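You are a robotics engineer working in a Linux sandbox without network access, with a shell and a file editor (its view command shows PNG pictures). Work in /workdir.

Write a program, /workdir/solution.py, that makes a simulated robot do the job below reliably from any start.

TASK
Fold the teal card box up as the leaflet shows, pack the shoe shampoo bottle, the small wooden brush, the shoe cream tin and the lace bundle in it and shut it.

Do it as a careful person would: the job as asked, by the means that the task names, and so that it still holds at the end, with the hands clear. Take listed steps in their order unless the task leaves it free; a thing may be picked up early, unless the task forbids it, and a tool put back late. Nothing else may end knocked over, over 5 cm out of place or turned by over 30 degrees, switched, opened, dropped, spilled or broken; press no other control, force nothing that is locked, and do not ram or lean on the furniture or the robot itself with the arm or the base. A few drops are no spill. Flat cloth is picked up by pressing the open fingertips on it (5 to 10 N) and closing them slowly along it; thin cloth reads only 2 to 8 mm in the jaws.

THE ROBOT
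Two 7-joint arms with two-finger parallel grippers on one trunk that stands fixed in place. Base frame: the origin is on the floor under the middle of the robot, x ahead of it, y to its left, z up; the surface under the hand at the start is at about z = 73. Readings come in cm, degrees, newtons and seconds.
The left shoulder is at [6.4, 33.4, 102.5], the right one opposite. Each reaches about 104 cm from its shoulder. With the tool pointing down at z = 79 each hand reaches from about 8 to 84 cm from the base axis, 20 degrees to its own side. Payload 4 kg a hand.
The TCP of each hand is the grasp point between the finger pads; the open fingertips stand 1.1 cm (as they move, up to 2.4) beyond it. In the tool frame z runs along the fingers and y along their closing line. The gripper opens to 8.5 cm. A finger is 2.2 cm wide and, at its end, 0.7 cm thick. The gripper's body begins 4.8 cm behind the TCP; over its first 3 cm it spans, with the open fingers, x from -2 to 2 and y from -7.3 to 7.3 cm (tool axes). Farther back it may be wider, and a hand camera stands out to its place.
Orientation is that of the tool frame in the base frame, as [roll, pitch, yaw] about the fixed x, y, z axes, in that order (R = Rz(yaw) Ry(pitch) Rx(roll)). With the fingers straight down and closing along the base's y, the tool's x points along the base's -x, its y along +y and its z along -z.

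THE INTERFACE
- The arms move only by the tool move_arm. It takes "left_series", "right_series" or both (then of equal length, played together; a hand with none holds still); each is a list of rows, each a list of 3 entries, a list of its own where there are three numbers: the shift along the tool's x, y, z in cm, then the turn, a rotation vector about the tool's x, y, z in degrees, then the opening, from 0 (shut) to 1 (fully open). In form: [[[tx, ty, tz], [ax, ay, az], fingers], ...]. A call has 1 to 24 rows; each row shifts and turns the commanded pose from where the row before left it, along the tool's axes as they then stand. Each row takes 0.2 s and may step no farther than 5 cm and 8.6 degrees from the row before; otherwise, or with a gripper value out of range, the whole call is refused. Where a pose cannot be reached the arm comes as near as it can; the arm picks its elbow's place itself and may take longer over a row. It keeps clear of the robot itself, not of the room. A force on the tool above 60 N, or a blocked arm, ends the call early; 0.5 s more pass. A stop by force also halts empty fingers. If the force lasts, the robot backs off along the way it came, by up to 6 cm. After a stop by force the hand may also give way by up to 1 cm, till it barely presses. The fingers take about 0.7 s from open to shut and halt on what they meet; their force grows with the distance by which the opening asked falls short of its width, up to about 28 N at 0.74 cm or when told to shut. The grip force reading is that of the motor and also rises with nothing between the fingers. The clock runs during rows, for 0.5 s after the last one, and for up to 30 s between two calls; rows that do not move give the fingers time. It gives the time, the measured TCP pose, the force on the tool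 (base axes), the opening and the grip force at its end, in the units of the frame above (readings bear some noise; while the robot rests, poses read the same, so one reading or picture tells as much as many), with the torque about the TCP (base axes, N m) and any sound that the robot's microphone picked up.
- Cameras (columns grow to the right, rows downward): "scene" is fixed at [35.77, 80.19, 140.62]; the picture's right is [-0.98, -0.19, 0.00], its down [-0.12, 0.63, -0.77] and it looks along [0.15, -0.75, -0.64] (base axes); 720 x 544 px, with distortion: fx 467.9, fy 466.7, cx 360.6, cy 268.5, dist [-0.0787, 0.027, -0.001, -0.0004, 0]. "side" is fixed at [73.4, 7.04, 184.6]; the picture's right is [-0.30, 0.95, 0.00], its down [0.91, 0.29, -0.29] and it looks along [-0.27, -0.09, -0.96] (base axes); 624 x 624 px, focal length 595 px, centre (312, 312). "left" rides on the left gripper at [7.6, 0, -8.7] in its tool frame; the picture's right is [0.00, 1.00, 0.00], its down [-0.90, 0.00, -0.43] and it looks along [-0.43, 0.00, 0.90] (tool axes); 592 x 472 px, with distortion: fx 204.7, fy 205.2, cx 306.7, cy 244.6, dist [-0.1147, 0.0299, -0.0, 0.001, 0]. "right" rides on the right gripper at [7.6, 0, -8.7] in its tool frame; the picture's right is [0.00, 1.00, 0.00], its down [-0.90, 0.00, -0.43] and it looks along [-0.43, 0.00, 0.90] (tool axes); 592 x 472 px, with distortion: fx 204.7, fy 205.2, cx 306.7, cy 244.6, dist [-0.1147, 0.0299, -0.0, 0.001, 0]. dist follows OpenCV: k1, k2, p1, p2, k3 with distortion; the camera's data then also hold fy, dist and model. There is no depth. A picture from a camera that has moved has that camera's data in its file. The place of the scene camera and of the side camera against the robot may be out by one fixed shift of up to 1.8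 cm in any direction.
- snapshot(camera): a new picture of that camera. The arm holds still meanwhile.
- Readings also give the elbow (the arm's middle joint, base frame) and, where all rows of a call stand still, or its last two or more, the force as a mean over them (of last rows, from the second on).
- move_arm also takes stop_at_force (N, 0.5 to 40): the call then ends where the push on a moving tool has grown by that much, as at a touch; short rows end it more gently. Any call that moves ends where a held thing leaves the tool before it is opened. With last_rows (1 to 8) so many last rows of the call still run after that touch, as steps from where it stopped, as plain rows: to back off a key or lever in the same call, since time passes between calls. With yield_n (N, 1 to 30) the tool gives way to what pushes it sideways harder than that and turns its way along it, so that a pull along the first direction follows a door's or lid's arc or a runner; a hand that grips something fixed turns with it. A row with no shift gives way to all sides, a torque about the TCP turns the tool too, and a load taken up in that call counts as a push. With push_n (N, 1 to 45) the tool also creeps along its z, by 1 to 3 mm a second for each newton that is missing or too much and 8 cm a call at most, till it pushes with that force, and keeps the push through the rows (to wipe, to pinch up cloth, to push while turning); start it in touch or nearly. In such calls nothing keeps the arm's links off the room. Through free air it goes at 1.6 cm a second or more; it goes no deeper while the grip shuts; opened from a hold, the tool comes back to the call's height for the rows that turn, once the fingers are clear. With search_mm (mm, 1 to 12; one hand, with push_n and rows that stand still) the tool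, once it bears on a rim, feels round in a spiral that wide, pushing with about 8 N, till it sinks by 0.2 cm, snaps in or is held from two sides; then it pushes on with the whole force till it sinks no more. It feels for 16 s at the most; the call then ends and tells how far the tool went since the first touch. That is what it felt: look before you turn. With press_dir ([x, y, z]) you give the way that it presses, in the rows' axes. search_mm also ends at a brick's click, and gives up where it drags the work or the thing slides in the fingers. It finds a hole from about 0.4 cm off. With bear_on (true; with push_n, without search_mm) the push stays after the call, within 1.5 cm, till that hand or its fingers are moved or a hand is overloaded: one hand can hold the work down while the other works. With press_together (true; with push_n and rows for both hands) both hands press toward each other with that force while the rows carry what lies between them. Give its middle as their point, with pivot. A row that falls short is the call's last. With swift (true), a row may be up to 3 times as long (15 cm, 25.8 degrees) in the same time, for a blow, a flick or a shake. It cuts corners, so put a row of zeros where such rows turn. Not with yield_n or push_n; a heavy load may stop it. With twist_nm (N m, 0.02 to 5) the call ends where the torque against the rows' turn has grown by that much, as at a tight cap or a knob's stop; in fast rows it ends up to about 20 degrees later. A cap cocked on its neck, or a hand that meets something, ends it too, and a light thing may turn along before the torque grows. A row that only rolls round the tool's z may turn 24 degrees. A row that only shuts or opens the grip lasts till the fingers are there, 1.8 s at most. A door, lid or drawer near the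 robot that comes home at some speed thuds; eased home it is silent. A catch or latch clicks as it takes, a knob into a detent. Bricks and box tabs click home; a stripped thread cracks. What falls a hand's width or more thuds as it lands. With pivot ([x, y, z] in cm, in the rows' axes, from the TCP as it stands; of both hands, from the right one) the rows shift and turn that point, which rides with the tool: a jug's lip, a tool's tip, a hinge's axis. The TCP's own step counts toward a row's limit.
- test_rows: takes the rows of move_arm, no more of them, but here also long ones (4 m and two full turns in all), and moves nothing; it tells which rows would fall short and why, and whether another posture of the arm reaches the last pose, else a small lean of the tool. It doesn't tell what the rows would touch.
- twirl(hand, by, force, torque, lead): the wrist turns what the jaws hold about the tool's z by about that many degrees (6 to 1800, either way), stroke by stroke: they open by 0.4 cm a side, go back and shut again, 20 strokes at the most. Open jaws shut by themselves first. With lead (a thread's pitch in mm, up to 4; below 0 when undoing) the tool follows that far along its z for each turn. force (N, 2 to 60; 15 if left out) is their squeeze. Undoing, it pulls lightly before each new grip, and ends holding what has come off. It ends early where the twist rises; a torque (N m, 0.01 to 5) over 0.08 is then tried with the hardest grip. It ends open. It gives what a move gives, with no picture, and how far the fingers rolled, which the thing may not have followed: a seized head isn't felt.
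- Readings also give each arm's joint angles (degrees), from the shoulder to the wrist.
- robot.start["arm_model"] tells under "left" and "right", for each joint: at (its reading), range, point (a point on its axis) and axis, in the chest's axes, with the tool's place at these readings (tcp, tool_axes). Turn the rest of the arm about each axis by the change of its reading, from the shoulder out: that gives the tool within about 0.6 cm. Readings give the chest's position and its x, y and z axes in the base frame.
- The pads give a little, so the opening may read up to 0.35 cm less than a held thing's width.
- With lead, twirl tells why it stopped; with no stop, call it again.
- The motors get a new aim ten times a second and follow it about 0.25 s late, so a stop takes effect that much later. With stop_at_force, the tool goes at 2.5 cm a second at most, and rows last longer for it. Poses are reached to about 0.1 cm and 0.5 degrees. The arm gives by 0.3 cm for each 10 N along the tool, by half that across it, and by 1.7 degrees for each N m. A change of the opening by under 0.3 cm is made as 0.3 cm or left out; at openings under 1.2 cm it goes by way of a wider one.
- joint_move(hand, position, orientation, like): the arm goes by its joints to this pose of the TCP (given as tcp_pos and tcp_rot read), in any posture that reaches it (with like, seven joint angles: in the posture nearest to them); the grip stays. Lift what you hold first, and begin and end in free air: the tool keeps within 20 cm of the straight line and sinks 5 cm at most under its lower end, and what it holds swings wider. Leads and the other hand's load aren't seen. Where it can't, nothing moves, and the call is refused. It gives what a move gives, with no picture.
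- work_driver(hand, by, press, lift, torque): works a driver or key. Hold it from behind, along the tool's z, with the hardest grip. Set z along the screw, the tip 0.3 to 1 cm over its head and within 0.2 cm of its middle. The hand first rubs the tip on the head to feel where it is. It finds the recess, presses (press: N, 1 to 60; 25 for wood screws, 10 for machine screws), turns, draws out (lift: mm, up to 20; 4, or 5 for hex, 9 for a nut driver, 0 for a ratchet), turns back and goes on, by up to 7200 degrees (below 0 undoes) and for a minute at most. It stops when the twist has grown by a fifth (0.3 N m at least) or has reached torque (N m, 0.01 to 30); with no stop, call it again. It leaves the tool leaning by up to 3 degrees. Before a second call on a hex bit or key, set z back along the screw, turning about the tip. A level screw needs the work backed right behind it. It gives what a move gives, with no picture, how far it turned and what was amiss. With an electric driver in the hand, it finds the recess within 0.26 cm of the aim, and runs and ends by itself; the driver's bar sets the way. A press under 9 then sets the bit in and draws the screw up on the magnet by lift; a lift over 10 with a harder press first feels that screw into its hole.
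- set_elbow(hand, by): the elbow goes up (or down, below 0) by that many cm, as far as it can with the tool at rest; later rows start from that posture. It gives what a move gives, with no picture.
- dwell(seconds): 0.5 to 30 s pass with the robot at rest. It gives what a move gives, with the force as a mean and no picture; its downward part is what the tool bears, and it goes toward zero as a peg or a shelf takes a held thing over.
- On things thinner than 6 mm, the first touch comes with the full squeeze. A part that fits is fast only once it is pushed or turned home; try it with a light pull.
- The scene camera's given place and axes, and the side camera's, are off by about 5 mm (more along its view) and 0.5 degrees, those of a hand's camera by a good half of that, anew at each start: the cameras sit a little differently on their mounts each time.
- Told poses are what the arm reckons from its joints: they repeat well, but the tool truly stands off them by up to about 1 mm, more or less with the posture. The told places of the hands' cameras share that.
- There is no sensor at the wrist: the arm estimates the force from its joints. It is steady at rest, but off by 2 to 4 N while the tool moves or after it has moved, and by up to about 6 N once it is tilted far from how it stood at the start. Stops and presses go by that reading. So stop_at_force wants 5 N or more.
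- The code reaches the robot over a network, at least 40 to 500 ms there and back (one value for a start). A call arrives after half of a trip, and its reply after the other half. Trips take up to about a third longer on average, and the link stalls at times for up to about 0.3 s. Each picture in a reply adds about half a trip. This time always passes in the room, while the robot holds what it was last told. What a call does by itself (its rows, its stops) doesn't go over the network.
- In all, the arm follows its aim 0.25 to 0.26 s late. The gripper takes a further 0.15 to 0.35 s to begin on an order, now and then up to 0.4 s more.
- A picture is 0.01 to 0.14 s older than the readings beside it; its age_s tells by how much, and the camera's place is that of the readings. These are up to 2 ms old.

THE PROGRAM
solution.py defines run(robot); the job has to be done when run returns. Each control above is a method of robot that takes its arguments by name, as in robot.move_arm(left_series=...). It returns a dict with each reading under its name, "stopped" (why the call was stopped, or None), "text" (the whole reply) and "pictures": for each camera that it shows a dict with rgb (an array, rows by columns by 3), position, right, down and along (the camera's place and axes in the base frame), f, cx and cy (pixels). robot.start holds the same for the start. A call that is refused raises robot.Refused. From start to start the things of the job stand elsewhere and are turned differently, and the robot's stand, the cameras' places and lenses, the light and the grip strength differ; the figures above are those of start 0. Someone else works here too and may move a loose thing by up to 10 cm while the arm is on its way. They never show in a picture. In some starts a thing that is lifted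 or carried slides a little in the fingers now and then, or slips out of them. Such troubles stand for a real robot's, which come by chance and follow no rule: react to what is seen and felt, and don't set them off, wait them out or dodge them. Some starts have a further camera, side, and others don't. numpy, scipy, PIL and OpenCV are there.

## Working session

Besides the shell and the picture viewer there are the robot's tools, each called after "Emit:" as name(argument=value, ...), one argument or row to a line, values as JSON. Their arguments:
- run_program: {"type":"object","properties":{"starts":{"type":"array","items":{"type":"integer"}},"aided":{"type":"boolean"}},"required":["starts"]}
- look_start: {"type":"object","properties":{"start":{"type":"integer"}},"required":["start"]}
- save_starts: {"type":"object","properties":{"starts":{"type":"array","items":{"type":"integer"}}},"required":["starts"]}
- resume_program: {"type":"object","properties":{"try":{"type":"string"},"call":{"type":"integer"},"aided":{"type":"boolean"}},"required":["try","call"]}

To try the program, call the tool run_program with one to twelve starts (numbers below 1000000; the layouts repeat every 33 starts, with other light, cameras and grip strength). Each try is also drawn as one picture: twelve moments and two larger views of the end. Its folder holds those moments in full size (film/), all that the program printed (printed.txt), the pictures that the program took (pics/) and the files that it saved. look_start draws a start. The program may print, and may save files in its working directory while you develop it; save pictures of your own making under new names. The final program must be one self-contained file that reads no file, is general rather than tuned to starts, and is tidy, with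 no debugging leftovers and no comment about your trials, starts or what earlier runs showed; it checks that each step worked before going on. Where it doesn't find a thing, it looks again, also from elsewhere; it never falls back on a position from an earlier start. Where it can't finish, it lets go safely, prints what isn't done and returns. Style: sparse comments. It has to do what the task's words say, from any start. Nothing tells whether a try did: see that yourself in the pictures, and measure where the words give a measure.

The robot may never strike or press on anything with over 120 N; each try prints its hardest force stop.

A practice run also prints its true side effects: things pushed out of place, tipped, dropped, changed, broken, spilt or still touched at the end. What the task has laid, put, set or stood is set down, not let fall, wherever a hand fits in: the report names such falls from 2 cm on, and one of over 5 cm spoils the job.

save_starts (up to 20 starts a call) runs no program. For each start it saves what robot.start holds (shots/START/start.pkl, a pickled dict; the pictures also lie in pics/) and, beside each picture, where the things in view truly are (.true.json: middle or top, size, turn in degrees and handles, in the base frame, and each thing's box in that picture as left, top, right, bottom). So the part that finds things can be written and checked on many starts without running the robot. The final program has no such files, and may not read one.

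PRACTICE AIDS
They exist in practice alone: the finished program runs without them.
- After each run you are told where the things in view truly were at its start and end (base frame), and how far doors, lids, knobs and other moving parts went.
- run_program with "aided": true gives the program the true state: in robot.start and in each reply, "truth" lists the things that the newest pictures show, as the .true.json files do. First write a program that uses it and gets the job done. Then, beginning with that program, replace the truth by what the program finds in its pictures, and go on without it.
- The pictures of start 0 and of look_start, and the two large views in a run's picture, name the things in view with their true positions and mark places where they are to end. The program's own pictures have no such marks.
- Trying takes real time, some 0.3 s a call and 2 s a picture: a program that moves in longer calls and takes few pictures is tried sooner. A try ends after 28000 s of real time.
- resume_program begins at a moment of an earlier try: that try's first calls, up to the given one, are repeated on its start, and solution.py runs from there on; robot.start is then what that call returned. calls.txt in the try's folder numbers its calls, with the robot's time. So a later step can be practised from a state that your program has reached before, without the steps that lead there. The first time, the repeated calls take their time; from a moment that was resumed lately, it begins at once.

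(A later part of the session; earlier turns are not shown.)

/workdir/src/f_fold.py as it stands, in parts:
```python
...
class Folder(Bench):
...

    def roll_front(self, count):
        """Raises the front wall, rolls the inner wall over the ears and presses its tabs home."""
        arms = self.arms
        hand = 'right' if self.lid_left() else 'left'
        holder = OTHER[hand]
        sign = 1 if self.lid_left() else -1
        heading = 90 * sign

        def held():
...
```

View /workdir/view/s.png

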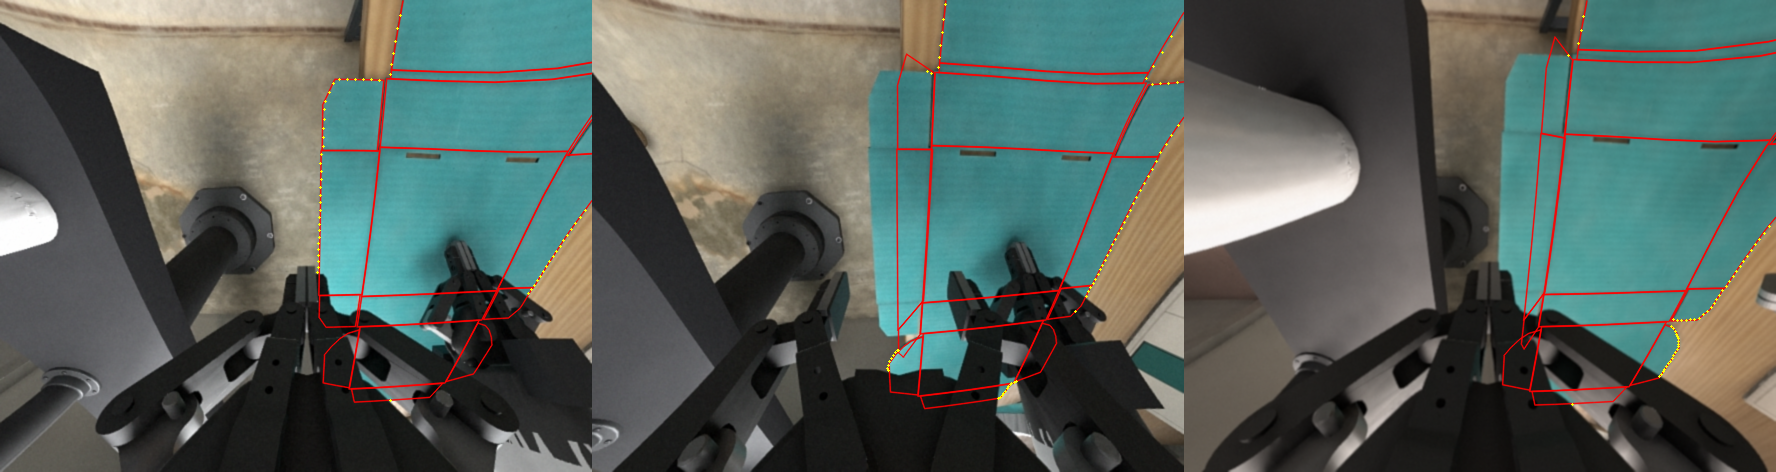

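```bash
cd /workdir; sed -n '/== fold a side up 0/,/== fold a side up 1/p' runs/040_start15/trace.txt | cut -c1-150|head -8; sed -n '/^35 54 ==/,/^130 /p' runs/040_start9/trace.txt | cut -c1-140 | sed -E 's/ cpu.*//; s/ db [0-9.]+//' | grep -v -E 'hold:|inspect'
```

```text
17 29 == fold a side up 0
18 32 fold_up:894 l(-0.0 -0.0 11.60|2 -5 2|w0.0)
19 32 LOOK fold_up:894 l seen 55 sh 0.48 wr 0.008 db 0.03 err 0.14 -0.00 0.1 cpu0.1
20 35   ! right hand out of reach, approached as far as the arm can: row 8 (row 8: the arm would meet the other arm; short by 1.0 cm and 2.0 degrees)
20 35 fold_up:895 r(16.8 0.8 10.01|-1 0 0|w0.0)
21 36 withdraw:639 l(0.1 -0.0 11.61|2 -4 2|w0.0)
22 38 withdraw:639 l(0.1 -0.1 15.99|1 -3 -1|w0.0)
23 39 withdraw:639 r(16.7 0.8 10.02|-0 1 -0|w0.0)
35 54 == fold a side up 0
36 58 fold_up:897 l(-17.2 0.8 10.04|1 -0 -1|w0.0) r(-1.9 -11.5 14.63|0 -0 0|w0.0)
37 60 fold_up:898 l(-17.2 0.9 10.03|0 -0 -1|w0.0) r(-0.1 -1.0 11.52|0 -1 1|w0.0)
38 60 LOOK fold_up:898 l seen 42 sh 0.39 wr 0.006 err 0.04 -0.13 -0.6
43 66 LOOK stand:832 l seen 32 sh 0.30 wr 0.004 err 0.04 -0.10 -0.6
44 69 pry:800 l(-17.1 0.8 0.75|0 -1 1|w0.0)
45 70 pry:801 l(-17.1 0.8 -0.17|1 -0 1|w0.0)
46 72 pry:803 l(-15.5 1.0 -0.21|-12 1 4|w0.0) [52.6 16.3 73.1 y1 t0]
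47 74 pry:805 l(-15.5 1.0 0.17|-10 1 0|w0.0) LS=4
48 76 pry:814 l(-14.8 1.0 0.26|-16 3 -0|w0.0) [53.3 16.2 73.1 y1 t0]
49 77 pry:814 l(-14.5 1.0 0.34|-15 1 0|w0.0)
50 80 pry:815 l(-13.2 1.0 3.53|-16 3 6|w0.0) LS=40
51 81 pry:818 l(-17.7 0.8 3.52|0 0 0|w0.0) LS=15
52 84 stand:835 l(-13.7 0.8 9.28|0 0 -1|w6.5)
53 84 LOOK stand:836 l seen 51 sh 0.46 wr 0.008 err -0.07 -0.08 -0.6
54 85 stand:838 l(-13.8 0.9 3.24|1 -0 1|w6.5)
55 86 stand:839 l(-13.8 0.9 0.43|0 0 0|w6.5)
56 90 stand:840 l(-9.9 0.9 3.46|-8 1 5|w6.8) LS=56
57 92 stand:842 l(-10.2 0.8 3.65|1 -1 2|w0.3) LS=88
58 94 bend_over:859 l(-9.8 0.8 3.46|-2 -0 1|w2.5) LS=81
59 97 bend_over:860 l(-5.0 0.9 3.06|-6 1 11|w2.6) LS=143 lfe=-15 lbe=-15
60 98 bend_over:867 l(-4.9 0.9 2.86|-4 3 12|w2.6) LS=146 lfe=-25 lbe=-25
61 99 bend_over:868 l(-4.9 0.9 2.87|-4 3 10|w2.6)
63 108 bend_over:870 l(-13.0 0.8 12.99|1 -0 0|w2.5) LS=86 lfe=-12 lbe=-12
64 108 LOOK fold_up:906 l seen 54 sh 0.35 wr 0.005 err 0.24 -0.07 0.1 lbe+5
65 110 fold_up:907 r(-2.3 -1.3 10.95|1 0 1|w0.0) [52.9 16.1 73.2 y1 t0]
65 110 == fold a side up 0
66 112 fold_up:897 l(17.1 0.8 10.01|0 -0 1|w0.0) r(-2.5 -11.5 14.62|1 1 0|w0.0)
67 115 fold_up:898 l(17.1 0.9 9.96|0 -0 1|w0.0) r(-0.1 -1.0 11.54|1 -0 0|w0.0)
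68 115 LOOK fold_up:898 l seen 53 sh 0.51 wr 0.004 err -0.03 0.10 -0.4 LS-4 lbe+5
73 120 LOOK stand:832 l seen 38 sh 0.37 wr 0.003 err -0.09 0.03 -0.5 LS-4 lbe+5
74 122 pry:800 l(17.0 0.9 0.71|-1 -1 -0|w0.0)
75 123 pry:801 l(17.0 0.9 0.05|-2 1 5|w0.0)
76 126 pry:803 l(15.8 1.2 0.06|21 1 3|w0.0) [52.6 16.4 73.1 y1 t0]
77 127 pry:805 l(15.8 1.2 0.31|20 1 1|w0.0) RS=3
78 130 pry:815 l(14.4 1.2 3.76|16 3 7|w0.0) RS=41
79 132 pry:818 l(17.6 0.9 3.42|1 0 0|w0.0) RS=16
80 134 stand:835 l(13.6 0.9 9.22|1 -0 1|w6.5)
81 134 LOOK stand:836 l seen 76 sh 0.66 wr 0.009 err 0.06 0.02 -0.2 LS-5 lbe+5
82 135 stand:838 l(13.6 0.8 3.19|1 -1 0|w6.5)
83 136 stand:839 l(13.7 0.9 0.45|0 -1 -0|w6.5)
84 140 stand:840 l(9.8 0.9 3.83|8 -1 5|w6.7) RS=59
85 142 stand:842 l(10.2 0.8 3.85|2 1 4|w0.3) RS=89
86 143 bend_over:859 l(9.5 0.9 3.62|3 -0 1|w2.5) RS=85
87 146 bend_over:860 l(5.1 1.0 3.23|7 0 8|w2.6) RS=141 rfe=-11 rbe=-11
88 148 bend_over:867 l(5.0 1.0 3.02|3 2 12|w2.5) RS=144 rfe=-20 rbe=-20
89 150 bend_over:867 l(4.9 1.0 2.91|2 2 13|w2.5) RS=146 rfe=-26 rbe=-25
90 151 bend_over:868 l(4.9 1.0 2.94|3 1 9|w2.5)
92 159 bend_over:870 l(12.8 0.9 12.99|-0 0 0|w2.5) RS=86 rfe=-12 rbe=-12
93 159 LOOK fold_up:906 l seen 78 sh 0.49 wr 0.009 err -0.66 -0.23 -0.9 LS+4 RS-5 rfe-5 rbe+5
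94 162 fold_up:907 r(0.9 -1.3 10.89|0 -0 1|w0.0)
94 162 == fold a side up 1
95 165 fold_up:897 l(17.1 0.9 9.88|0 -0 -0|w0.0) r(-1.9 -11.6 14.60|0 -1 1|w0.0)
96 167 fold_up:898 l(17.1 0.9 9.88|0 -0 -0|w0.0) r(-0.1 -1.1 11.46|1 -1 1|w0.0)
97 167 LOOK fold_up:898 l seen 62 sh 0.53 wr 0.007 err -0.27 -0.04 -0.4 RS-4 rfe-4
102 174 stand:835 l(13.6 0.9 9.20|-1 1 1|w6.5)
103 174 LOOK stand:836 l seen 82 sh 0.62 wr 0.010 err -0.23 -0.11 -0.1 lbe-4
104 176 stand:838 l(13.7 0.9 3.30|0 -1 1|w6.5)
105 177 stand:839 l(13.6 0.9 0.51|-1 -0 2|w6.5) RS=79
106 181 stand:840 l(9.2 1.0 3.25|0 -1 1|w6.5)
107 183 stand:842 l(10.3 0.9 3.54|2 -0 0|w0.3) RS=90
108 184 bend_over:859 l(9.4 0.9 3.48|1 -0 0|w2.5) RS=88
109 188 bend_over:860 l(4.9 0.9 2.84|4 2 13|w2.6) RS=148 rfe=-29 rbe=-29
110 190 bend_over:867 l(4.7 0.9 2.19|3 1 11|w2.5) RS=156 rfe=-60 rbe=-60
111 191 bend_over:868 l(4.6 0.9 2.16|2 0 6|w2.5) rfe=-66 rbe=-66
113 208 bend_over:870 l(12.8 1.0 12.90|0 -1 0|w2.5) RS=94 rfe=-37 rbe=-37
114 208 LOOK fold_up:906 l seen 105 sh 0.68 wr 0.011 err -0.15 -0.07 -0.3 RS-3 rfe+4 rbe+38
115 209 fold_up:907 r(-0.5 -1.4 10.78|1 0 0|w0.0)
115 209 == fold an ear in 0
116 213 fold_ear:932 l(-12.1 12.9 10.46|1 -1 0|w6.0) r(5.9 -19.1 11.49|1 -0 0|w0.0)
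117 213 LOOK fold_ear:932 l seen 101 sh 0.51 wr 0.015 err 0.11 -0.02 -0.1 LS-5 lfe+4 rfe+4 lbe+10
121 217 LOOK fold_ear:934 l seen 103 sh 0.52 wr 0.014 err 0.13 -0.11 -0.3 LS-4 lfe+4 rfe+3 lbe+12
122 219 fold_ear:936 l(-11.5 12.9 3.16|-0 -0 1|w6.0)
123 220 fold_ear:937 l(-11.5 12.9 3.17|0 -0 -0|w0.3) LS=84
125 228 fold_ear:940 l(-8.4 5.1 3.53|-1 4 1|w0.3) lbe=150 [52.9 16.4 73.2 y2 t0]
127 236 fold_ear:942 l(-6.2 9.2 3.72|-1 1 0|w0.3) lbe=85
128 238 fold_ear:943 l(-6.1 9.1 3.73|0 -0 1|w3.0)
129 240 fold_ear:944 l(-7.0 9.1 11.48|1 -1 -0|w3.0)
130 240 LOOK fold_ear:946 l seen 138 sh 0.79 wr 0.023 err 0.08 -0.09 -0.0
```

```bash
cd /workdir; sed -n '/^166 323 ==/,$p' runs/040_start9/trace.txt | cut -c1-150 | sed -E 's/ cpu.*//; s/ db [0-9.]+//; s/roll_front/rf/' | grep -v -E 'hold:|inspect:6.. [lr]\('
```

```text
166 323 == lock the front wall 0
167 328 rf:966 l(0.1 2.9 13.20|-0 -2 -1|w0.0) r(-0.1 -22.7 9.83|0 -1 1|w0.0)
168 328 LOOK rf:966 r seen 78 sh 0.84 wr 0.001 err -0.04 0.15 -0.3
172 333 LOOK stand:832 r seen 80 sh 0.87 wr 0.001 err -0.05 0.14 -0.2
173 335 pry:800 r(-0.1 -22.7 0.68|1 -1 1|w0.0)
174 336 pry:801 r(-0.1 -22.7 0.04|-0 -3 8|w0.0)
175 338 pry:803 r(0.1 -21.6 0.04|-2 -19 10|w0.0)
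176 340 pry:805 r(0.1 -21.6 0.04|1 -17 1|w0.0)
177 343 pry:815 r(0.1 -20.2 3.68|-1 -18 8|w0.0) WT=14 IW=25
178 344 pry:818 r(-0.1 -23.3 3.48|1 -1 -0|w0.0) WT=-0 IW=7
179 346 stand:835 r(-0.1 -19.3 9.20|1 -1 0|w6.5)
180 346 LOOK stand:836 r seen 80 sh 0.74 wr 0.005 err -0.02 0.05 0.0 IW+3
181 348 stand:838 r(-0.1 -19.3 3.18|1 -1 1|w6.5)
182 349 stand:839 r(-0.2 -19.2 0.41|-0 -1 2|w6.5)
183 353 stand:840 r(0.0 -15.0 3.55|1 -6 5|w6.6) WT=13 IW=49
184 355 stand:842 r(-0.0 -15.7 3.73|1 -3 3|w0.3) IW=76
185 358 rf:970 r(-0.0 -13.4 8.31|3 -4 -2|w0.3) RS=88 FW=49 WT=3 IW=39
186 359 rf:971 r(-0.2 -12.4 8.35|-0 -2 0|w2.0) rfe=86 FW=46 IW=46
187 363 rf:972 r(-0.1 -3.7 6.48|1 -2 4|w2.0) LS=83 lfe=90 rfe=90 FW=90 WT=11 IW=83
188 366 rf:974 r(-0.2 -11.3 12.86|0 -0 0|w2.0) lfe=87 rfe=87 FW=44 WT=1 IW=41
189 368 rf:976 r(-0.1 -18.2 11.78|2 -0 1|w5.5)
190 368 LOOK rf:977 r seen 93 sh 0.64 wr 0.012 err -0.16 -0.58 0.5 rfe-4 FW+5 IW-5
191 370 rf:978 r(-0.1 -18.7 6.64|1 0 2|w5.5)
193 377 rf:979 r(-0.1 -7.0 4.21|-1 -1 9|w4.1) lfe=91 rfe=90 FW=90 WT=12 IW=113
194 378 rf:983 r(-0.1 -7.0 3.57|-3 0 19|w3.7) WT=20 IW=115
195 380 rf:983 r(-0.1 -7.4 3.03|-4 2 21|w2.8) LS=85 WT=31
196 381 rf:983 r(-0.1 -7.7 2.54|-0 8 12|w2.1) WT=42 IW=118
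197 383   ! stopped in row 4 (right hand): the held thing left the tool; the commanded pose is now the measured one
198 385 rf:987 r(1.9 -8.6 1.89|-4 -0 2|w1.6) LS=88 WT=50 IW=122 [54.4 16.0 73.1 y3 t0]
199 388 rf:992 l(-4.7 -8.5 9.30|1 -1 -1|w0.0) [54.8 15.9 73.2 y1 t0]
200 390 rf:995 l(-4.6 -8.5 6.50|-2 1 12|w0.0)
201 393 rf:997 r(2.1 -8.9 1.88|0 -4 2|w1.4) WT=53
202 395 rf:997 r(2.1 -9.0 1.88|1 -6 2|w0.9) WT=59
203 398 rf:997 r(2.1 -9.0 1.93|-1 1 2|w1.4) IW=115
204 399 rf:995 l(-4.8 -8.5 5.66|-1 1 3|w0.0) [54.8 15.6 73.2 y2 t0]
205 401 rf:997 r(2.1 -9.2 1.89|-1 -4 2|w1.3) IW=116
206 404 rf:997 r(2.1 -9.2 1.89|0 -5 2|w0.9) IW=120
207 406 rf:997 r(2.0 -9.0 1.96|-2 -2 4|w1.4) WT=55 IW=118
208 407 rf:995 l(-4.7 -8.5 5.65|-2 1 9|w0.0)
209 409 rf:997 r(2.1 -9.1 1.93|-0 -3 3|w1.3)
210 411 rf:997 r(2.1 -9.3 1.89|-0 -5 2|w0.9) WT=59 IW=120
211 415 rf:997 r(2.1 -9.2 1.94|-1 1 2|w1.4) IW=115
212 416 rf:1000 l(-4.8 -8.4 15.37|0 -1 -1|w0.0)
213 418 rf:1001 r(2.1 -8.8 2.01|-1 -1 1|w6.5) lfe=87 rfe=87 FW=57 WT=33 IW=72 [54.8 16.5 73.2 y2 t0]
214 422 rf:1002 l(-6.9 36.1 23.09|1 -0 1|w0.0) r(2.0 -8.7 12.99|-1 -2 3|w6.5) FW=52
215 423 withdraw:639 r(2.0 -8.8 13.33|-1 -2 2|w7.5)
216 425 withdraw:639 r(2.0 -8.8 16.08|-1 -1 2|w7.5)
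219 432 LOOK inspect:651 l seen 94 sh 0.85 wr 0.001 err -0.04 -0.07 -0.3 rfe-3 FW-5 WT+16 IW-19
219 432 == lock the front wall 1
220 436 rf:966 l(0.3 3.1 14.62|-0 -2 -1|w0.0) r(0.0 -22.6 14.10|0 -1 0|w0.0)
221 436 LOOK rf:966 r seen 80 sh 0.94 wr 0.001 err -0.04 -0.10 -0.2 rfe-4 WT+16 IW-19
226 443 rf:976 r(-0.0 -18.1 12.08|1 -1 0|w5.5)
227 443 LOOK rf:977 r seen 90 sh 0.66 wr 0.012 err -0.17 -0.67 0.2 rfe-4 FW+5 WT+16 IW-16
228 446 rf:978 r(-0.0 -18.8 7.01|1 -1 1|w5.5)
230 454 rf:979 r(-0.1 -7.2 4.11|1 1 2|w4.0) lfe=89 rfe=89 FW=86 WT=40 IW=91
231 455 rf:983 r(0.0 -7.6 2.56|2 -0 4|w3.6) FW=88 WT=46 IW=105
232 456 rf:983 r(-0.0 -8.1 1.81|0 2 2|w2.3) FW=90 WT=49 IW=119
233 458 rf:983 r(-0.1 -8.3 1.68|3 7 -2|w1.3) WT=54 IW=123
234 460 rf:987 r(1.7 -8.4 2.03|-3 4 3|w1.5)
235 463 rf:992 l(-4.7 -8.4 9.24|0 -1 0|w0.0) IW=118 [55.2 15.9 73.2 y2 t0]
236 465 rf:995 l(-4.7 -8.5 6.60|-4 0 17|w0.0) WT=59 IW=113
237 468 rf:997 r(2.0 -8.8 1.93|0 -4 2|w1.3) WT=62
238 470 rf:997 r(2.0 -8.9 1.96|0 -6 2|w0.9) WT=65
239 473 rf:997 r(2.0 -8.8 2.00|-1 -0 3|w1.4) WT=67 IW=109
240 474 rf:995 l(-4.6 -8.5 6.47|-3 1 18|w0.0) WT=70 IW=106
241 476 rf:997 r(2.0 -8.8 1.99|0 -1 2|w1.4)
242 478 rf:997 r(2.0 -8.9 1.99|1 -5 2|w0.9) IW=110
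243 480 rf:997 r(2.0 -8.9 1.95|0 -2 2|w1.3) WT=77 IW=102
244 482   ! heard: click, click
244 482 rf:995 l(-4.5 -8.5 6.34|-2 2 20|w0.0) WT=80 IW=99
245 484 rf:997 r(2.0 -8.9 1.95|1 -2 2|w1.3)
246 486 rf:997 r(2.0 -9.0 1.96|-1 -4 2|w0.9)
247 488 rf:997 r(2.0 -8.9 1.99|-0 -1 3|w1.3)
248 490 rf:1000 l(-4.7 -8.4 15.33|0 -0 -1|w0.0)
249 491 rf:1001 r(1.9 -8.7 1.98|-0 0 3|w6.5)
250 496 rf:1002 l(-7.2 36.5 23.06|0 -1 0|w0.0) r(1.9 -8.7 12.93|0 -1 2|w6.5)
251 496 LOOK rf:1008 r seen 97 sh 0.70 wr 0.053 err -0.13 -0.13 -0.4 WT+7 IW-6
251 496 == move the box beside the tray 0
252 500 turn_box:1026 r(-13.3 -45.3 22.10|1 -0 2|w0.0)
253 504 slide:701 l(0.2 -8.7 11.35|1 0 1|w4.5)
254 504 LOOK slide:701 l seen 89 sh 0.71 wr 0.003 err -0.08 -0.13 -0.3 lbe-4 WT+7 IW-6
255 506 slide:702 l(0.3 -8.7 4.31|-0 -1 1|w4.5)
256 507 slide:703 l(0.3 -8.8 4.33|-0 -0 0|w0.9)
257 510 slide:715 l(-4.5 -20.3 4.36|-1 -1 -0|w0.9) IW=100 [51.4 4.2 73.2 y0 t0]
258 511 slide:722 l(0.0 -8.8 4.33|-0 -1 1|w4.5) WT=78
259 513 slide:723 l(-0.0 -8.9 14.41|0 -1 0|w4.5)
260 513 LOOK slide:724 l seen 111 sh 0.78 wr 0.002 err -0.04 -0.08 -0.3 lbe-5 WT+10 IW-9
```

```bash
cd /workdir; ls; wc -l src/*.py dev/*.py tools/*.py; cat src/a_head.py src/b_card.py
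```

```text
__pycache__
dev
pics
runs
shots
solution.py
src
start0
tools
view
    66 src/a_head.py
    86 src/b_card.py
   238 src/c_view.py
   161 src/d_arms.py
   175 src/e_job.py
   321 src/f_fold.py
    79 dev/base.py
   201 dev/core.py
    34 dev/dbg.py
    18 dev/e1.py
    44 dev/e10.py
    60 dev/e11.py
    65 dev/e12.py
    44 dev/e2.py
    18 dev/e3.py
    60 dev/e4.py
    29 dev/e5.py
    84 dev/e6.py
    63 dev/e7.py
    77 dev/e8.py
   117 dev/e9.py
     7 dev/m1.py
     8 dev/m2.py
     9 dev/mk.py
     9 dev/r.py
   101 dev/trace.py
    24 tools/cam.py
    20 tools/lib.py
    17 tools/ov.py
    19 tools/showlook.py
    13 tools/tile.py
  2267 total
"""Folds the teal card box, packs the four goods in it and shuts it."""
import math
import re

import cv2
import numpy as np
from scipy import ndimage, optimize
from scipy.spatial.transform import Rotation

HANDS = ('left', 'right')
OTHER = {'left': 'right', 'right': 'left'}
SHOULDER = {'left': np.array([6.4, 33.4, 102.5]), 'right': np.array([6.4, -33.4, 102.5])}
FULL = 8.5
TABLE = 73.0
UP = np.array([0.0, 0.0, 1.0])


class Trouble(Exception):
    pass


def sin(deg):
    return math.sin(math.radians(deg))


def cos(deg):
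    return math.cos(math.radians(deg))


def wrap(deg):
    return (deg + 180.0) % 360.0 - 180.0


def turn(vector):
    return Rotation.from_rotvec(np.asarray(vector, float), degrees=True).as_matrix()


def rotvec(matrix):
    return Rotation.from_matrix(matrix).as_rotvec(degrees=True)


def way(deg):
    return np.array([cos(deg), sin(deg), 0.0])


class Frame:
    """Level axes on the table."""

    def __init__(self, x, y, yaw):
        self.origin = np.array([x, y, TABLE], float)
        self.yaw = float(yaw)
        self.axes = turn([0, 0, yaw])

    def point(self, *p):
        return self.origin + self.axes @ np.array(p, float)

    def local(self, p):
        return (np.asarray(p, float) - self.origin) @ self.axes

    def pose(self, tip, heading, lean=(0.0, 0.0), width=0.0):
        return Pose(self.point(*tip), heading + self.yaw, self.axes[:2, :2] @ np.array(lean, float), width)

    def at(self, x, y, yaw):
        return Frame(*self.point(x, y, 0)[:2], self.yaw + yaw)


# The blank in its own axes: x across it, y from the front wall to the lid.
CARD = 0.3


class Panel:
    def __init__(self, parent, hinge, outward, outline):
        self.parent, self.outward = parent, outward
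        self.hinge = np.array([*hinge, CARD / 2])
        corners = np.array(outline, float)
        if cv2.contourArea(corners.astype(np.float32), True) < 0:
            corners = corners[::-1]
        rim, out = [], []
        for a, b in zip(corners, np.roll(corners, -1, 0)):
            length = np.linalg.norm(b - a)
            count = max(1, round(length / 0.8))
            rim += [a + (b - a) * (i + 0.5) / count for i in range(count)]
            out += [[(b - a)[1] / length, -(b - a)[0] / length, 0.0]] * count
        self.rim = np.c_[rim, np.full(len(rim), CARD / 2)]
        self.out = np.array(out)
        self.border = np.array([[*(a + (b - a) * k / 4), CARD / 2]
                                for a, b in zip(corners, np.roll(corners, -1, 0)) for k in range(4)])
        low, high = corners.min(0), corners.max(0)
        count = np.maximum(np.round((high - low) / 2.8), 1).astype(int)
        grid = (np.stack(np.meshgrid(*map(np.arange, count)), -1).reshape(-1, 2) + 0.5) * (high - low) / count + low
        inside = [p for p in grid if cv2.pointPolygonTest(corners.astype(np.float32), tuple(p), False) > 0]
        self.inside = np.c_[inside, np.full(len(inside), CARD / 2)]


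def mirrored(half):
    return half + [(-x, y) for x, y in reversed(half)]


def cut_panels():
    panels = {
        'floor': Panel(None, (0, 0), 0, mirrored([(10.15, -9.16), (10.15, 9.15)])),
        'front': Panel('floor', (0, -9.16), -90, mirrored([(10.15, -9.16), (10.15, -14.97)])),
        'top': Panel('front', (0, -14.97), -90, mirrored([(9.8, -14.97), (9.8, -15.65)])),
        'inner': Panel('top', (0, -15.65), -90, mirrored(
            [(9.8, -15.65), (9.5, -21.35), (7.3, -21.35), (7.1, -21.68), (4.1, -21.68), (3.9, -21.35)])),
        'back': Panel('floor', (0, 9.15), 90, mirrored([(10.15, 9.15), (10.15, 14.96)])),
        'lid': Panel('back', (0, 14.96), 90, mirrored([(9.7, 14.96), (9.7, 32.25)])),
        'flap': Panel('lid', (0, 32.25), 90, mirrored([(9.25, 32.25), (8.1, 37.5)]))}
    wing = [(9.7, 15.6), (11.4, 16.3), (12.6, 17.5), (13.8, 19.3), (14.8, 21.3), (14.8, 29.8), (9.7, 31.8)]
    ear = [(10.4, 8.82), (15.85, 8.82), (15.85, 12.8), (14.8, 14.85), (10.4, 14.85)]
    for s in (1, -1):
        panels['side', s] = Panel('floor', (s * 10.15, 0), 90 - s * 90,
                                  [(s * x, y) for x, y in ((10.15, -8.82), (15.95, -8.82), (15.95, 8.82), (10.15, 8.82))])
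        panels['wing', s] = Panel('lid', (s * 9.7, 25.5), 90 - s * 90, [(s * x, y) for x, y in wing])
        for e in (1, -1):
            panels['ear', s, e] = Panel(('side', s), (s * 13, e * 8.82), e * 90, [(s * x, e * y) for x, y in ear])
    return panels


PANELS = cut_panels()


class Box(Frame):
    """Where the blank lies and how far each panel is folded up."""

    def __init__(self, x, y, yaw, folds=None):
        super().__init__(x, y, yaw)
        self.folds = dict(folds or dict.fromkeys(PANELS, 0.0))

    def moved(self, x, y, yaw):
        return Box(x, y, yaw, self.folds)

    def crease(self, name):
        """Axes on a panel's crease, with x pointing out along the flat panel."""
        return self.at(*PANELS[name].hinge[:2], PANELS[name].outward)

    def placed(self):
        """For each panel the rotation and shift from the flat blank to the base frame."""
        out = {None: (self.axes, self.origin)}
        for name, panel in PANELS.items():
            axes, shift = out[panel.parent]
            if self.folds[name]:
                fold = turn(way(panel.outward - 90) * self.folds[name])
                axes, shift = axes @ fold, shift + axes @ (panel.hinge - fold @ panel.hinge)
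            out[name] = axes, shift
        del out[None]
        return out

    def points(self, kind):
        return np.vstack([getattr(PANELS[name], kind) @ axes.T + shift for name, (axes, shift) in self.placed().items()])
```

```bash
cd /workdir; cat src/c_view.py
```

```text
class View:
    """A picture and its camera. The correction is a shift and a turn of the camera on its mount."""

    def __init__(self, camera, picture, correction=np.zeros(6)):
        self.camera = camera
        self.told = np.array(picture['position'], float), np.array([picture[k] for k in ('right', 'down', 'along')], float)
        self.focal = np.array([picture['f'], picture.get('fy') or picture['f']])
        self.centre = np.array([picture['cx'], picture['cy']])
        self.dist = np.zeros(5) if picture.get('dist') is None else np.array(picture['dist'], float)
        self.rgb = cv2.GaussianBlur(np.asarray(picture['rgb'])[..., :3].astype(np.float32), (0, 0), 0.6)
        red, green, blue = np.moveaxis(self.rgb, 2, 0)
        self.teal = (green - red) / (green + red + 20)
        self.warm = (red - blue) / (red + blue + 20)
        self.blobs = cv2.connectedComponents((self.teal > 0.1).astype(np.uint8))[1]
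        self.correct(correction)

    def correct(self, correction):
        self.position = self.told[0] + correction[:3] @ self.told[1]
        self.axes = turn(correction[3:]) @ self.told[1]

    def project(self, points):
        d = (np.asarray(points, float) - self.position) @ self.axes.T
        depth = np.maximum(d[..., 2], 1e-3)
        x, y = d[..., 0] / depth, d[..., 1] / depth
        far = np.maximum(np.hypot(x, y) / 2.4, 1)
        x, y = x / far, y / far
        k1, k2, p1, p2, k3 = self.dist
        r2 = x * x + y * y
        scale = 1 + r2 * (k1 + r2 * (k2 + r2 * k3))
        return np.stack([x * scale + 2 * p1 * x * y + p2 * (r2 + 2 * x * x),
                         y * scale + p1 * (r2 + 2 * y * y) + 2 * p2 * x * y], -1) * self.focal + self.centre

    def sample(self, image, pixels, outside=0.0):
        pixels = pixels.astype(np.float32)
        return cv2.remap(image, pixels[..., 0], pixels[..., 1], cv2.INTER_LINEAR,
                         borderMode=cv2.BORDER_CONSTANT, borderValue=[outside] * 3)

    def rim_points(self, box):
        """The rims of the panels' faces that look toward this camera, and the outward directions there."""
        rims, outs, borders = [], [], []
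        for name, (axes, shift) in box.placed().items():
            panel = PANELS[name]
            facing = (self.position - axes @ panel.hinge - shift) @ axes[:, 2]
            shift = shift + axes[:, 2] * math.copysign(CARD / 2, facing)
            rims.append(panel.rim @ axes.T + shift)
            outs.append(panel.out @ axes.T)
            borders.append(panel.border @ axes.T + shift)
        return np.vstack(rims), np.vstack(outs), borders

    def silhouette(self, borders):
        mask = np.zeros(self.teal.shape, np.uint8)
        for border in borders:
            cv2.fillPoly(mask, [np.round(self.project(border) * 8).astype(np.int32)], 1, shift=3)
        return mask

    def bare(self, pixels):
        """Whether these pixels are clear of the hand that carries the camera."""
        slope = (pixels - self.centre) / self.focal
        return (slope[..., 1] < 0.12 + 0.6 * np.maximum(abs(slope[..., 0]) - 0.6, 0)) | (self.camera not in HANDS)

    def match(self, box, reach):
        """Pairs the model's outline with the teal outline in the picture, up to reach (cm) away."""
        rims, outs, borders = self.rim_points(box)
        mask = self.silhouette(borders)
        pixels = self.project(rims)
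        normals = np.vstack([axes[:, 2] + 0 * PANELS[name].rim for name, (axes, _) in box.placed().items()])
        along = self.project(rims + np.cross(normals, outs) * 0.1) - pixels
        across = along[:, ::-1] * [1, -1] / np.maximum(np.linalg.norm(along, axis=1, keepdims=True), 1e-9)
        across *= np.sign(np.sum(across * (self.project(rims + outs * 0.1) - pixels), 1, keepdims=True))
        probe = pixels[:, None] + across[:, None] * np.array([2.5, 4.5])[:, None]
        index = np.flatnonzero(self.sample(mask.astype(np.float32), probe, 1.0).max(1) < 0.3)
        if not len(index):
            return index, pixels[index], across[index], 0
        pixels, across = pixels[index], across[index]
        scale = self.focal[0] / np.linalg.norm(rims[index] - self.position, axis=1)
        limit = np.clip(reach * scale, 2, 40)
        steps = np.arange(-limit.max() - 2, limit.max() + 2.1, 0.5)
        line = pixels[:, None] + across[:, None] * steps[:, None]
        teal = self.sample(self.teal, line, np.nan)
        light = self.sample(self.rgb, line).sum(2)
        inner, outer = teal[:, :-8], teal[:, 8:]
        fall = np.nan_to_num(teal[:, 2:-6] - teal[:, 6:-2])
        steps = steps[4:-4]
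        good = (inner > 0.1) & (outer < 0.06) & (light[:, 8:] > 0.45 * light[:, :-8]) & (abs(steps) <= limit[:, None])
        good[:, 1:-1] &= (fall[:, 1:-1] >= fall[:, :-2]) & (fall[:, 1:-1] >= fall[:, 2:]) & (fall[:, 1:-1] > 0.05)
        good[:, [0, -1]] = False
        rows = np.flatnonzero(good.any(1))
        best = np.where(good, abs(steps), np.inf).argmin(1)[rows]
        a, b, c = (fall[rows, best + k] for k in (-1, 0, 1))
        offset = steps[best] + 0.25 * (a - c) / np.minimum(a - 2 * b + c, -1e-6)
        return index[rows], pixels[rows] + across[rows] * offset[:, None], across[rows], len(index)


def search_box(views, box, shift, swing):
    """Tries places within shift (cm) and swing (degrees) for the one that covers most teal and least wood."""
    body = (box.points('inside') - box.origin) @ box.axes
    maps = [np.clip(v.teal / 0.15, 0, 1) - np.clip((v.warm - 0.1) / 0.1, 0, 1) for v in views]
    while True:
        step = max(shift / 8, 0.5)
        grid = np.arange(-shift, shift + 1e-6, step)
        places = box.origin + np.array([(x, y, 0) for x in grid for y in grid])
        best = []
        for yaw in box.yaw + np.linspace(-swing, swing, 2 * math.ceil(swing / step / 2.5) + 1):
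            points = places[:, None] + body @ turn([0, 0, yaw]).T
            score = sum(v.sample(m, v.project(points)).mean(1) for v, m in zip(views, maps))
            best.append((score.max(), *places[score.argmax()][:2], yaw))
        box = box.moved(*max(best)[1:])
        if step <= 1:
            return box
        shift, swing = step * 1.5, min(swing, step * 4)


def fit_box(views, box, loose=None, reach=2.0, corrections=None):
    """Fits the box's place, the folds in loose (name: doubt in degrees) and, if given, the cameras' corrections.

    The result's seen is the length of outline that fits, its doubt the largest uncertainty of its place (both cm).
    """
    loose = loose or {}
    cameras = list(corrections or {})
    prior = np.r_[box.origin[:2], box.yaw, 0.0, [box.folds[n] for n in loose], np.zeros(6 * len(cameras))]
    spread = np.r_[3.0, 3.0, 8.0, 0.1, list(loose.values()), np.tile([0.25, 0.25, 0.5, 0.25, 0.25, 0.25], len(cameras))]

    def unpack(p):
        for view in views:
            if view.camera in cameras:
                corrections[view.camera] = p[4 + len(loose):].reshape(-1, 6)[cameras.index(view.camera)]
                view.correct(corrections[view.camera])
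        return Box(*p[:3], {**box.folds, **dict(zip(loose, p[4:]))})

    def misses(p, matches):
        model = unpack(p)
        return np.concatenate([np.sum((v.project(v.rim_points(model)[0][index]) - goal) * across, 1) + p[3]
                               for v, (index, goal, across, _) in zip(views, matches)])

    p = prior.copy()
    for near in [r for r in (reach, reach, reach * 0.7, reach * 0.5, reach * 0.3) if r > 0.5] + [0.5, 0.4, 0.4]:
        matches = [view.match(unpack(p), near) for view in views]
        miss = misses(p, matches)
        slope = np.stack([(misses(p + d, matches) - miss) / 0.01 for d in np.eye(len(p)) * 0.01], 1)
        change = np.zeros(len(p))
        for width in (near * 6, near * 3, near * 2, near * 2):
            weight = 1 / (1 + ((miss + slope @ change) / width) ** 2) ** 2
            normal = slope.T @ (slope * weight[:, None]) + np.diag(spread ** -2.0)
            change = np.linalg.solve(normal, (prior - p) / spread ** 2 - slope.T @ (miss * weight))
        p = p + change
    result = unpack(p)
    doubt = np.sqrt(np.diag(np.linalg.inv(normal)))
    result.seen = 0.8 * np.sum(abs(misses(p, matches)) < 1.2)
    result.share = result.seen / max(0.8 * sum(m[3] for m in matches), 1)
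    result.doubt = max(doubt[0], doubt[1], doubt[2] / 4)
    result.fold_doubt = dict(zip(loose, doubt[4:]))
    return result


def mismatch(views, box):
    """The share of the box's picture that the model contradicts."""
    wrong = total = 0
    for view in views:
        mask = view.silhouette(view.rim_points(box)[2]) > 0
        blob = np.isin(view.blobs, np.unique(view.blobs[mask & (view.blobs > 0)]))
        wrong += np.sum(blob & ~mask) + np.sum(mask & (view.warm > 0.18))
        total += np.sum(blob | mask & (view.warm > 0.18))
    return wrong / max(total, 1)


def scan_folds(views, box, ranges):
    """Tries each named fold through its range and keeps what fits the pictures best."""
    for name, (low, high) in ranges.items():
        trials = [Box(*box.origin[:2], box.yaw, {**box.folds, name: angle})
                  for angle in [box.folds[name], *np.linspace(low, high, math.ceil((high - low) / 12) + 1)]]
        box = min(trials, key=lambda trial: mismatch(views, trial) + (0.002 if trial is not trials[0] else 0))
    return box


def locate(views, box, loose, ranges):
    """The box near where it was, or None."""
    for shift in (0, 4, 14):
        guess = search_box(views, box, shift, 2.5 * shift) if shift else box
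        if ranges:
            guess = scan_folds(views, fit_box(views, guess, loose, 1.0), ranges)
        found = fit_box(views, guess, loose)
        found.wrong = mismatch(views, found)
        if found.seen > 25 and found.share > 0.3 and found.wrong < 0.09 and found.doubt < 0.25:
            return found
    return None


def find_blank(views):
    """The flat blank anywhere on the table, or None."""
    guesses = [search_box(views, Box(56, 18, yaw), 32, 90) for yaw in (0, 180)]
    fits = [fit_box(views, guess, corrections={view.camera: None for view in views}) for guess in guesses]
    best = max(fits, key=lambda box: box.seen)
    return best if best.share > 0.5 and best.seen > 80 else None


def find_edge(views):
    """The x of the table's near edge, or None."""
    xs, ys = np.arange(18, 56, 0.1), np.arange(-40, 55, 1.0)
    points = np.stack(np.broadcast_arrays(xs[:, None], ys, TABLE), -1)
    score = 0
    for view in views:
        pixels = view.project(points)
        warm, teal = view.sample(view.warm, pixels, np.nan), view.sample(view.teal, pixels, np.nan)
        rise = np.where((teal[:-8] < 0.05) & (warm[8:] > 0.15), np.clip(warm[8:] - warm[:-8], -0.15, 0.15), 0)
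        score = score + np.nan_to_num(rise).mean(1)
    return xs[score.argmax() + 4] if score.max() > 0.02 else None


def rounded_box(x, y, length, width, radius):
    """Signed distance to a rounded rectangle."""
    dx, dy = abs(x) - length / 2 + radius, abs(y) - width / 2 + radius
    return np.hypot(np.maximum(dx, 0), np.maximum(dy, 0)) + np.minimum(np.maximum(dx, dy), 0) - radius


def find_tray(views):
    """Axes on the goods' tray, x along it, or None."""
    step = 0.4
    x, y = np.meshgrid(np.arange(15, 105, step), np.arange(-70, 20, step))
    total = weight = 0
    for view in views:
        pixels = view.project(np.stack([x, y, np.full(x.shape, TABLE + 1)], -1))
        known = (view.sample(view.rgb, pixels).sum(2) > 170) * view.bare(pixels) * (view.sample(view.teal, pixels) < 0.1)
        total = total + known * np.clip((view.sample(view.warm, pixels) - 0.17) / 0.08, -1, 1)
        weight = weight + known
    wood = (total / np.maximum(weight, 1)).astype(np.float32)
    u, v = np.meshgrid(*[np.arange(-45, 46) * step] * 2)
    best = []
    for yaw in range(0, 180, 4):
        depth = rounded_box(u * cos(yaw) + v * sin(yaw), v * cos(yaw) - u * sin(yaw), 27.5, 12.5, 1.5)
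        outer, inner = abs(depth - 1.2) < 0.8, abs(depth + 0.9) < 0.6
        score = cv2.filter2D(wood, -1, (outer / outer.sum() - inner / inner.sum()).astype(np.float32),
                             borderType=cv2.BORDER_CONSTANT)
        best.append((score.max(), x.flat[score.argmax()], y.flat[score.argmax()], yaw))
    if max(best)[0] < 1.0:
        return None
    return Frame(*max(best)[1:])
```

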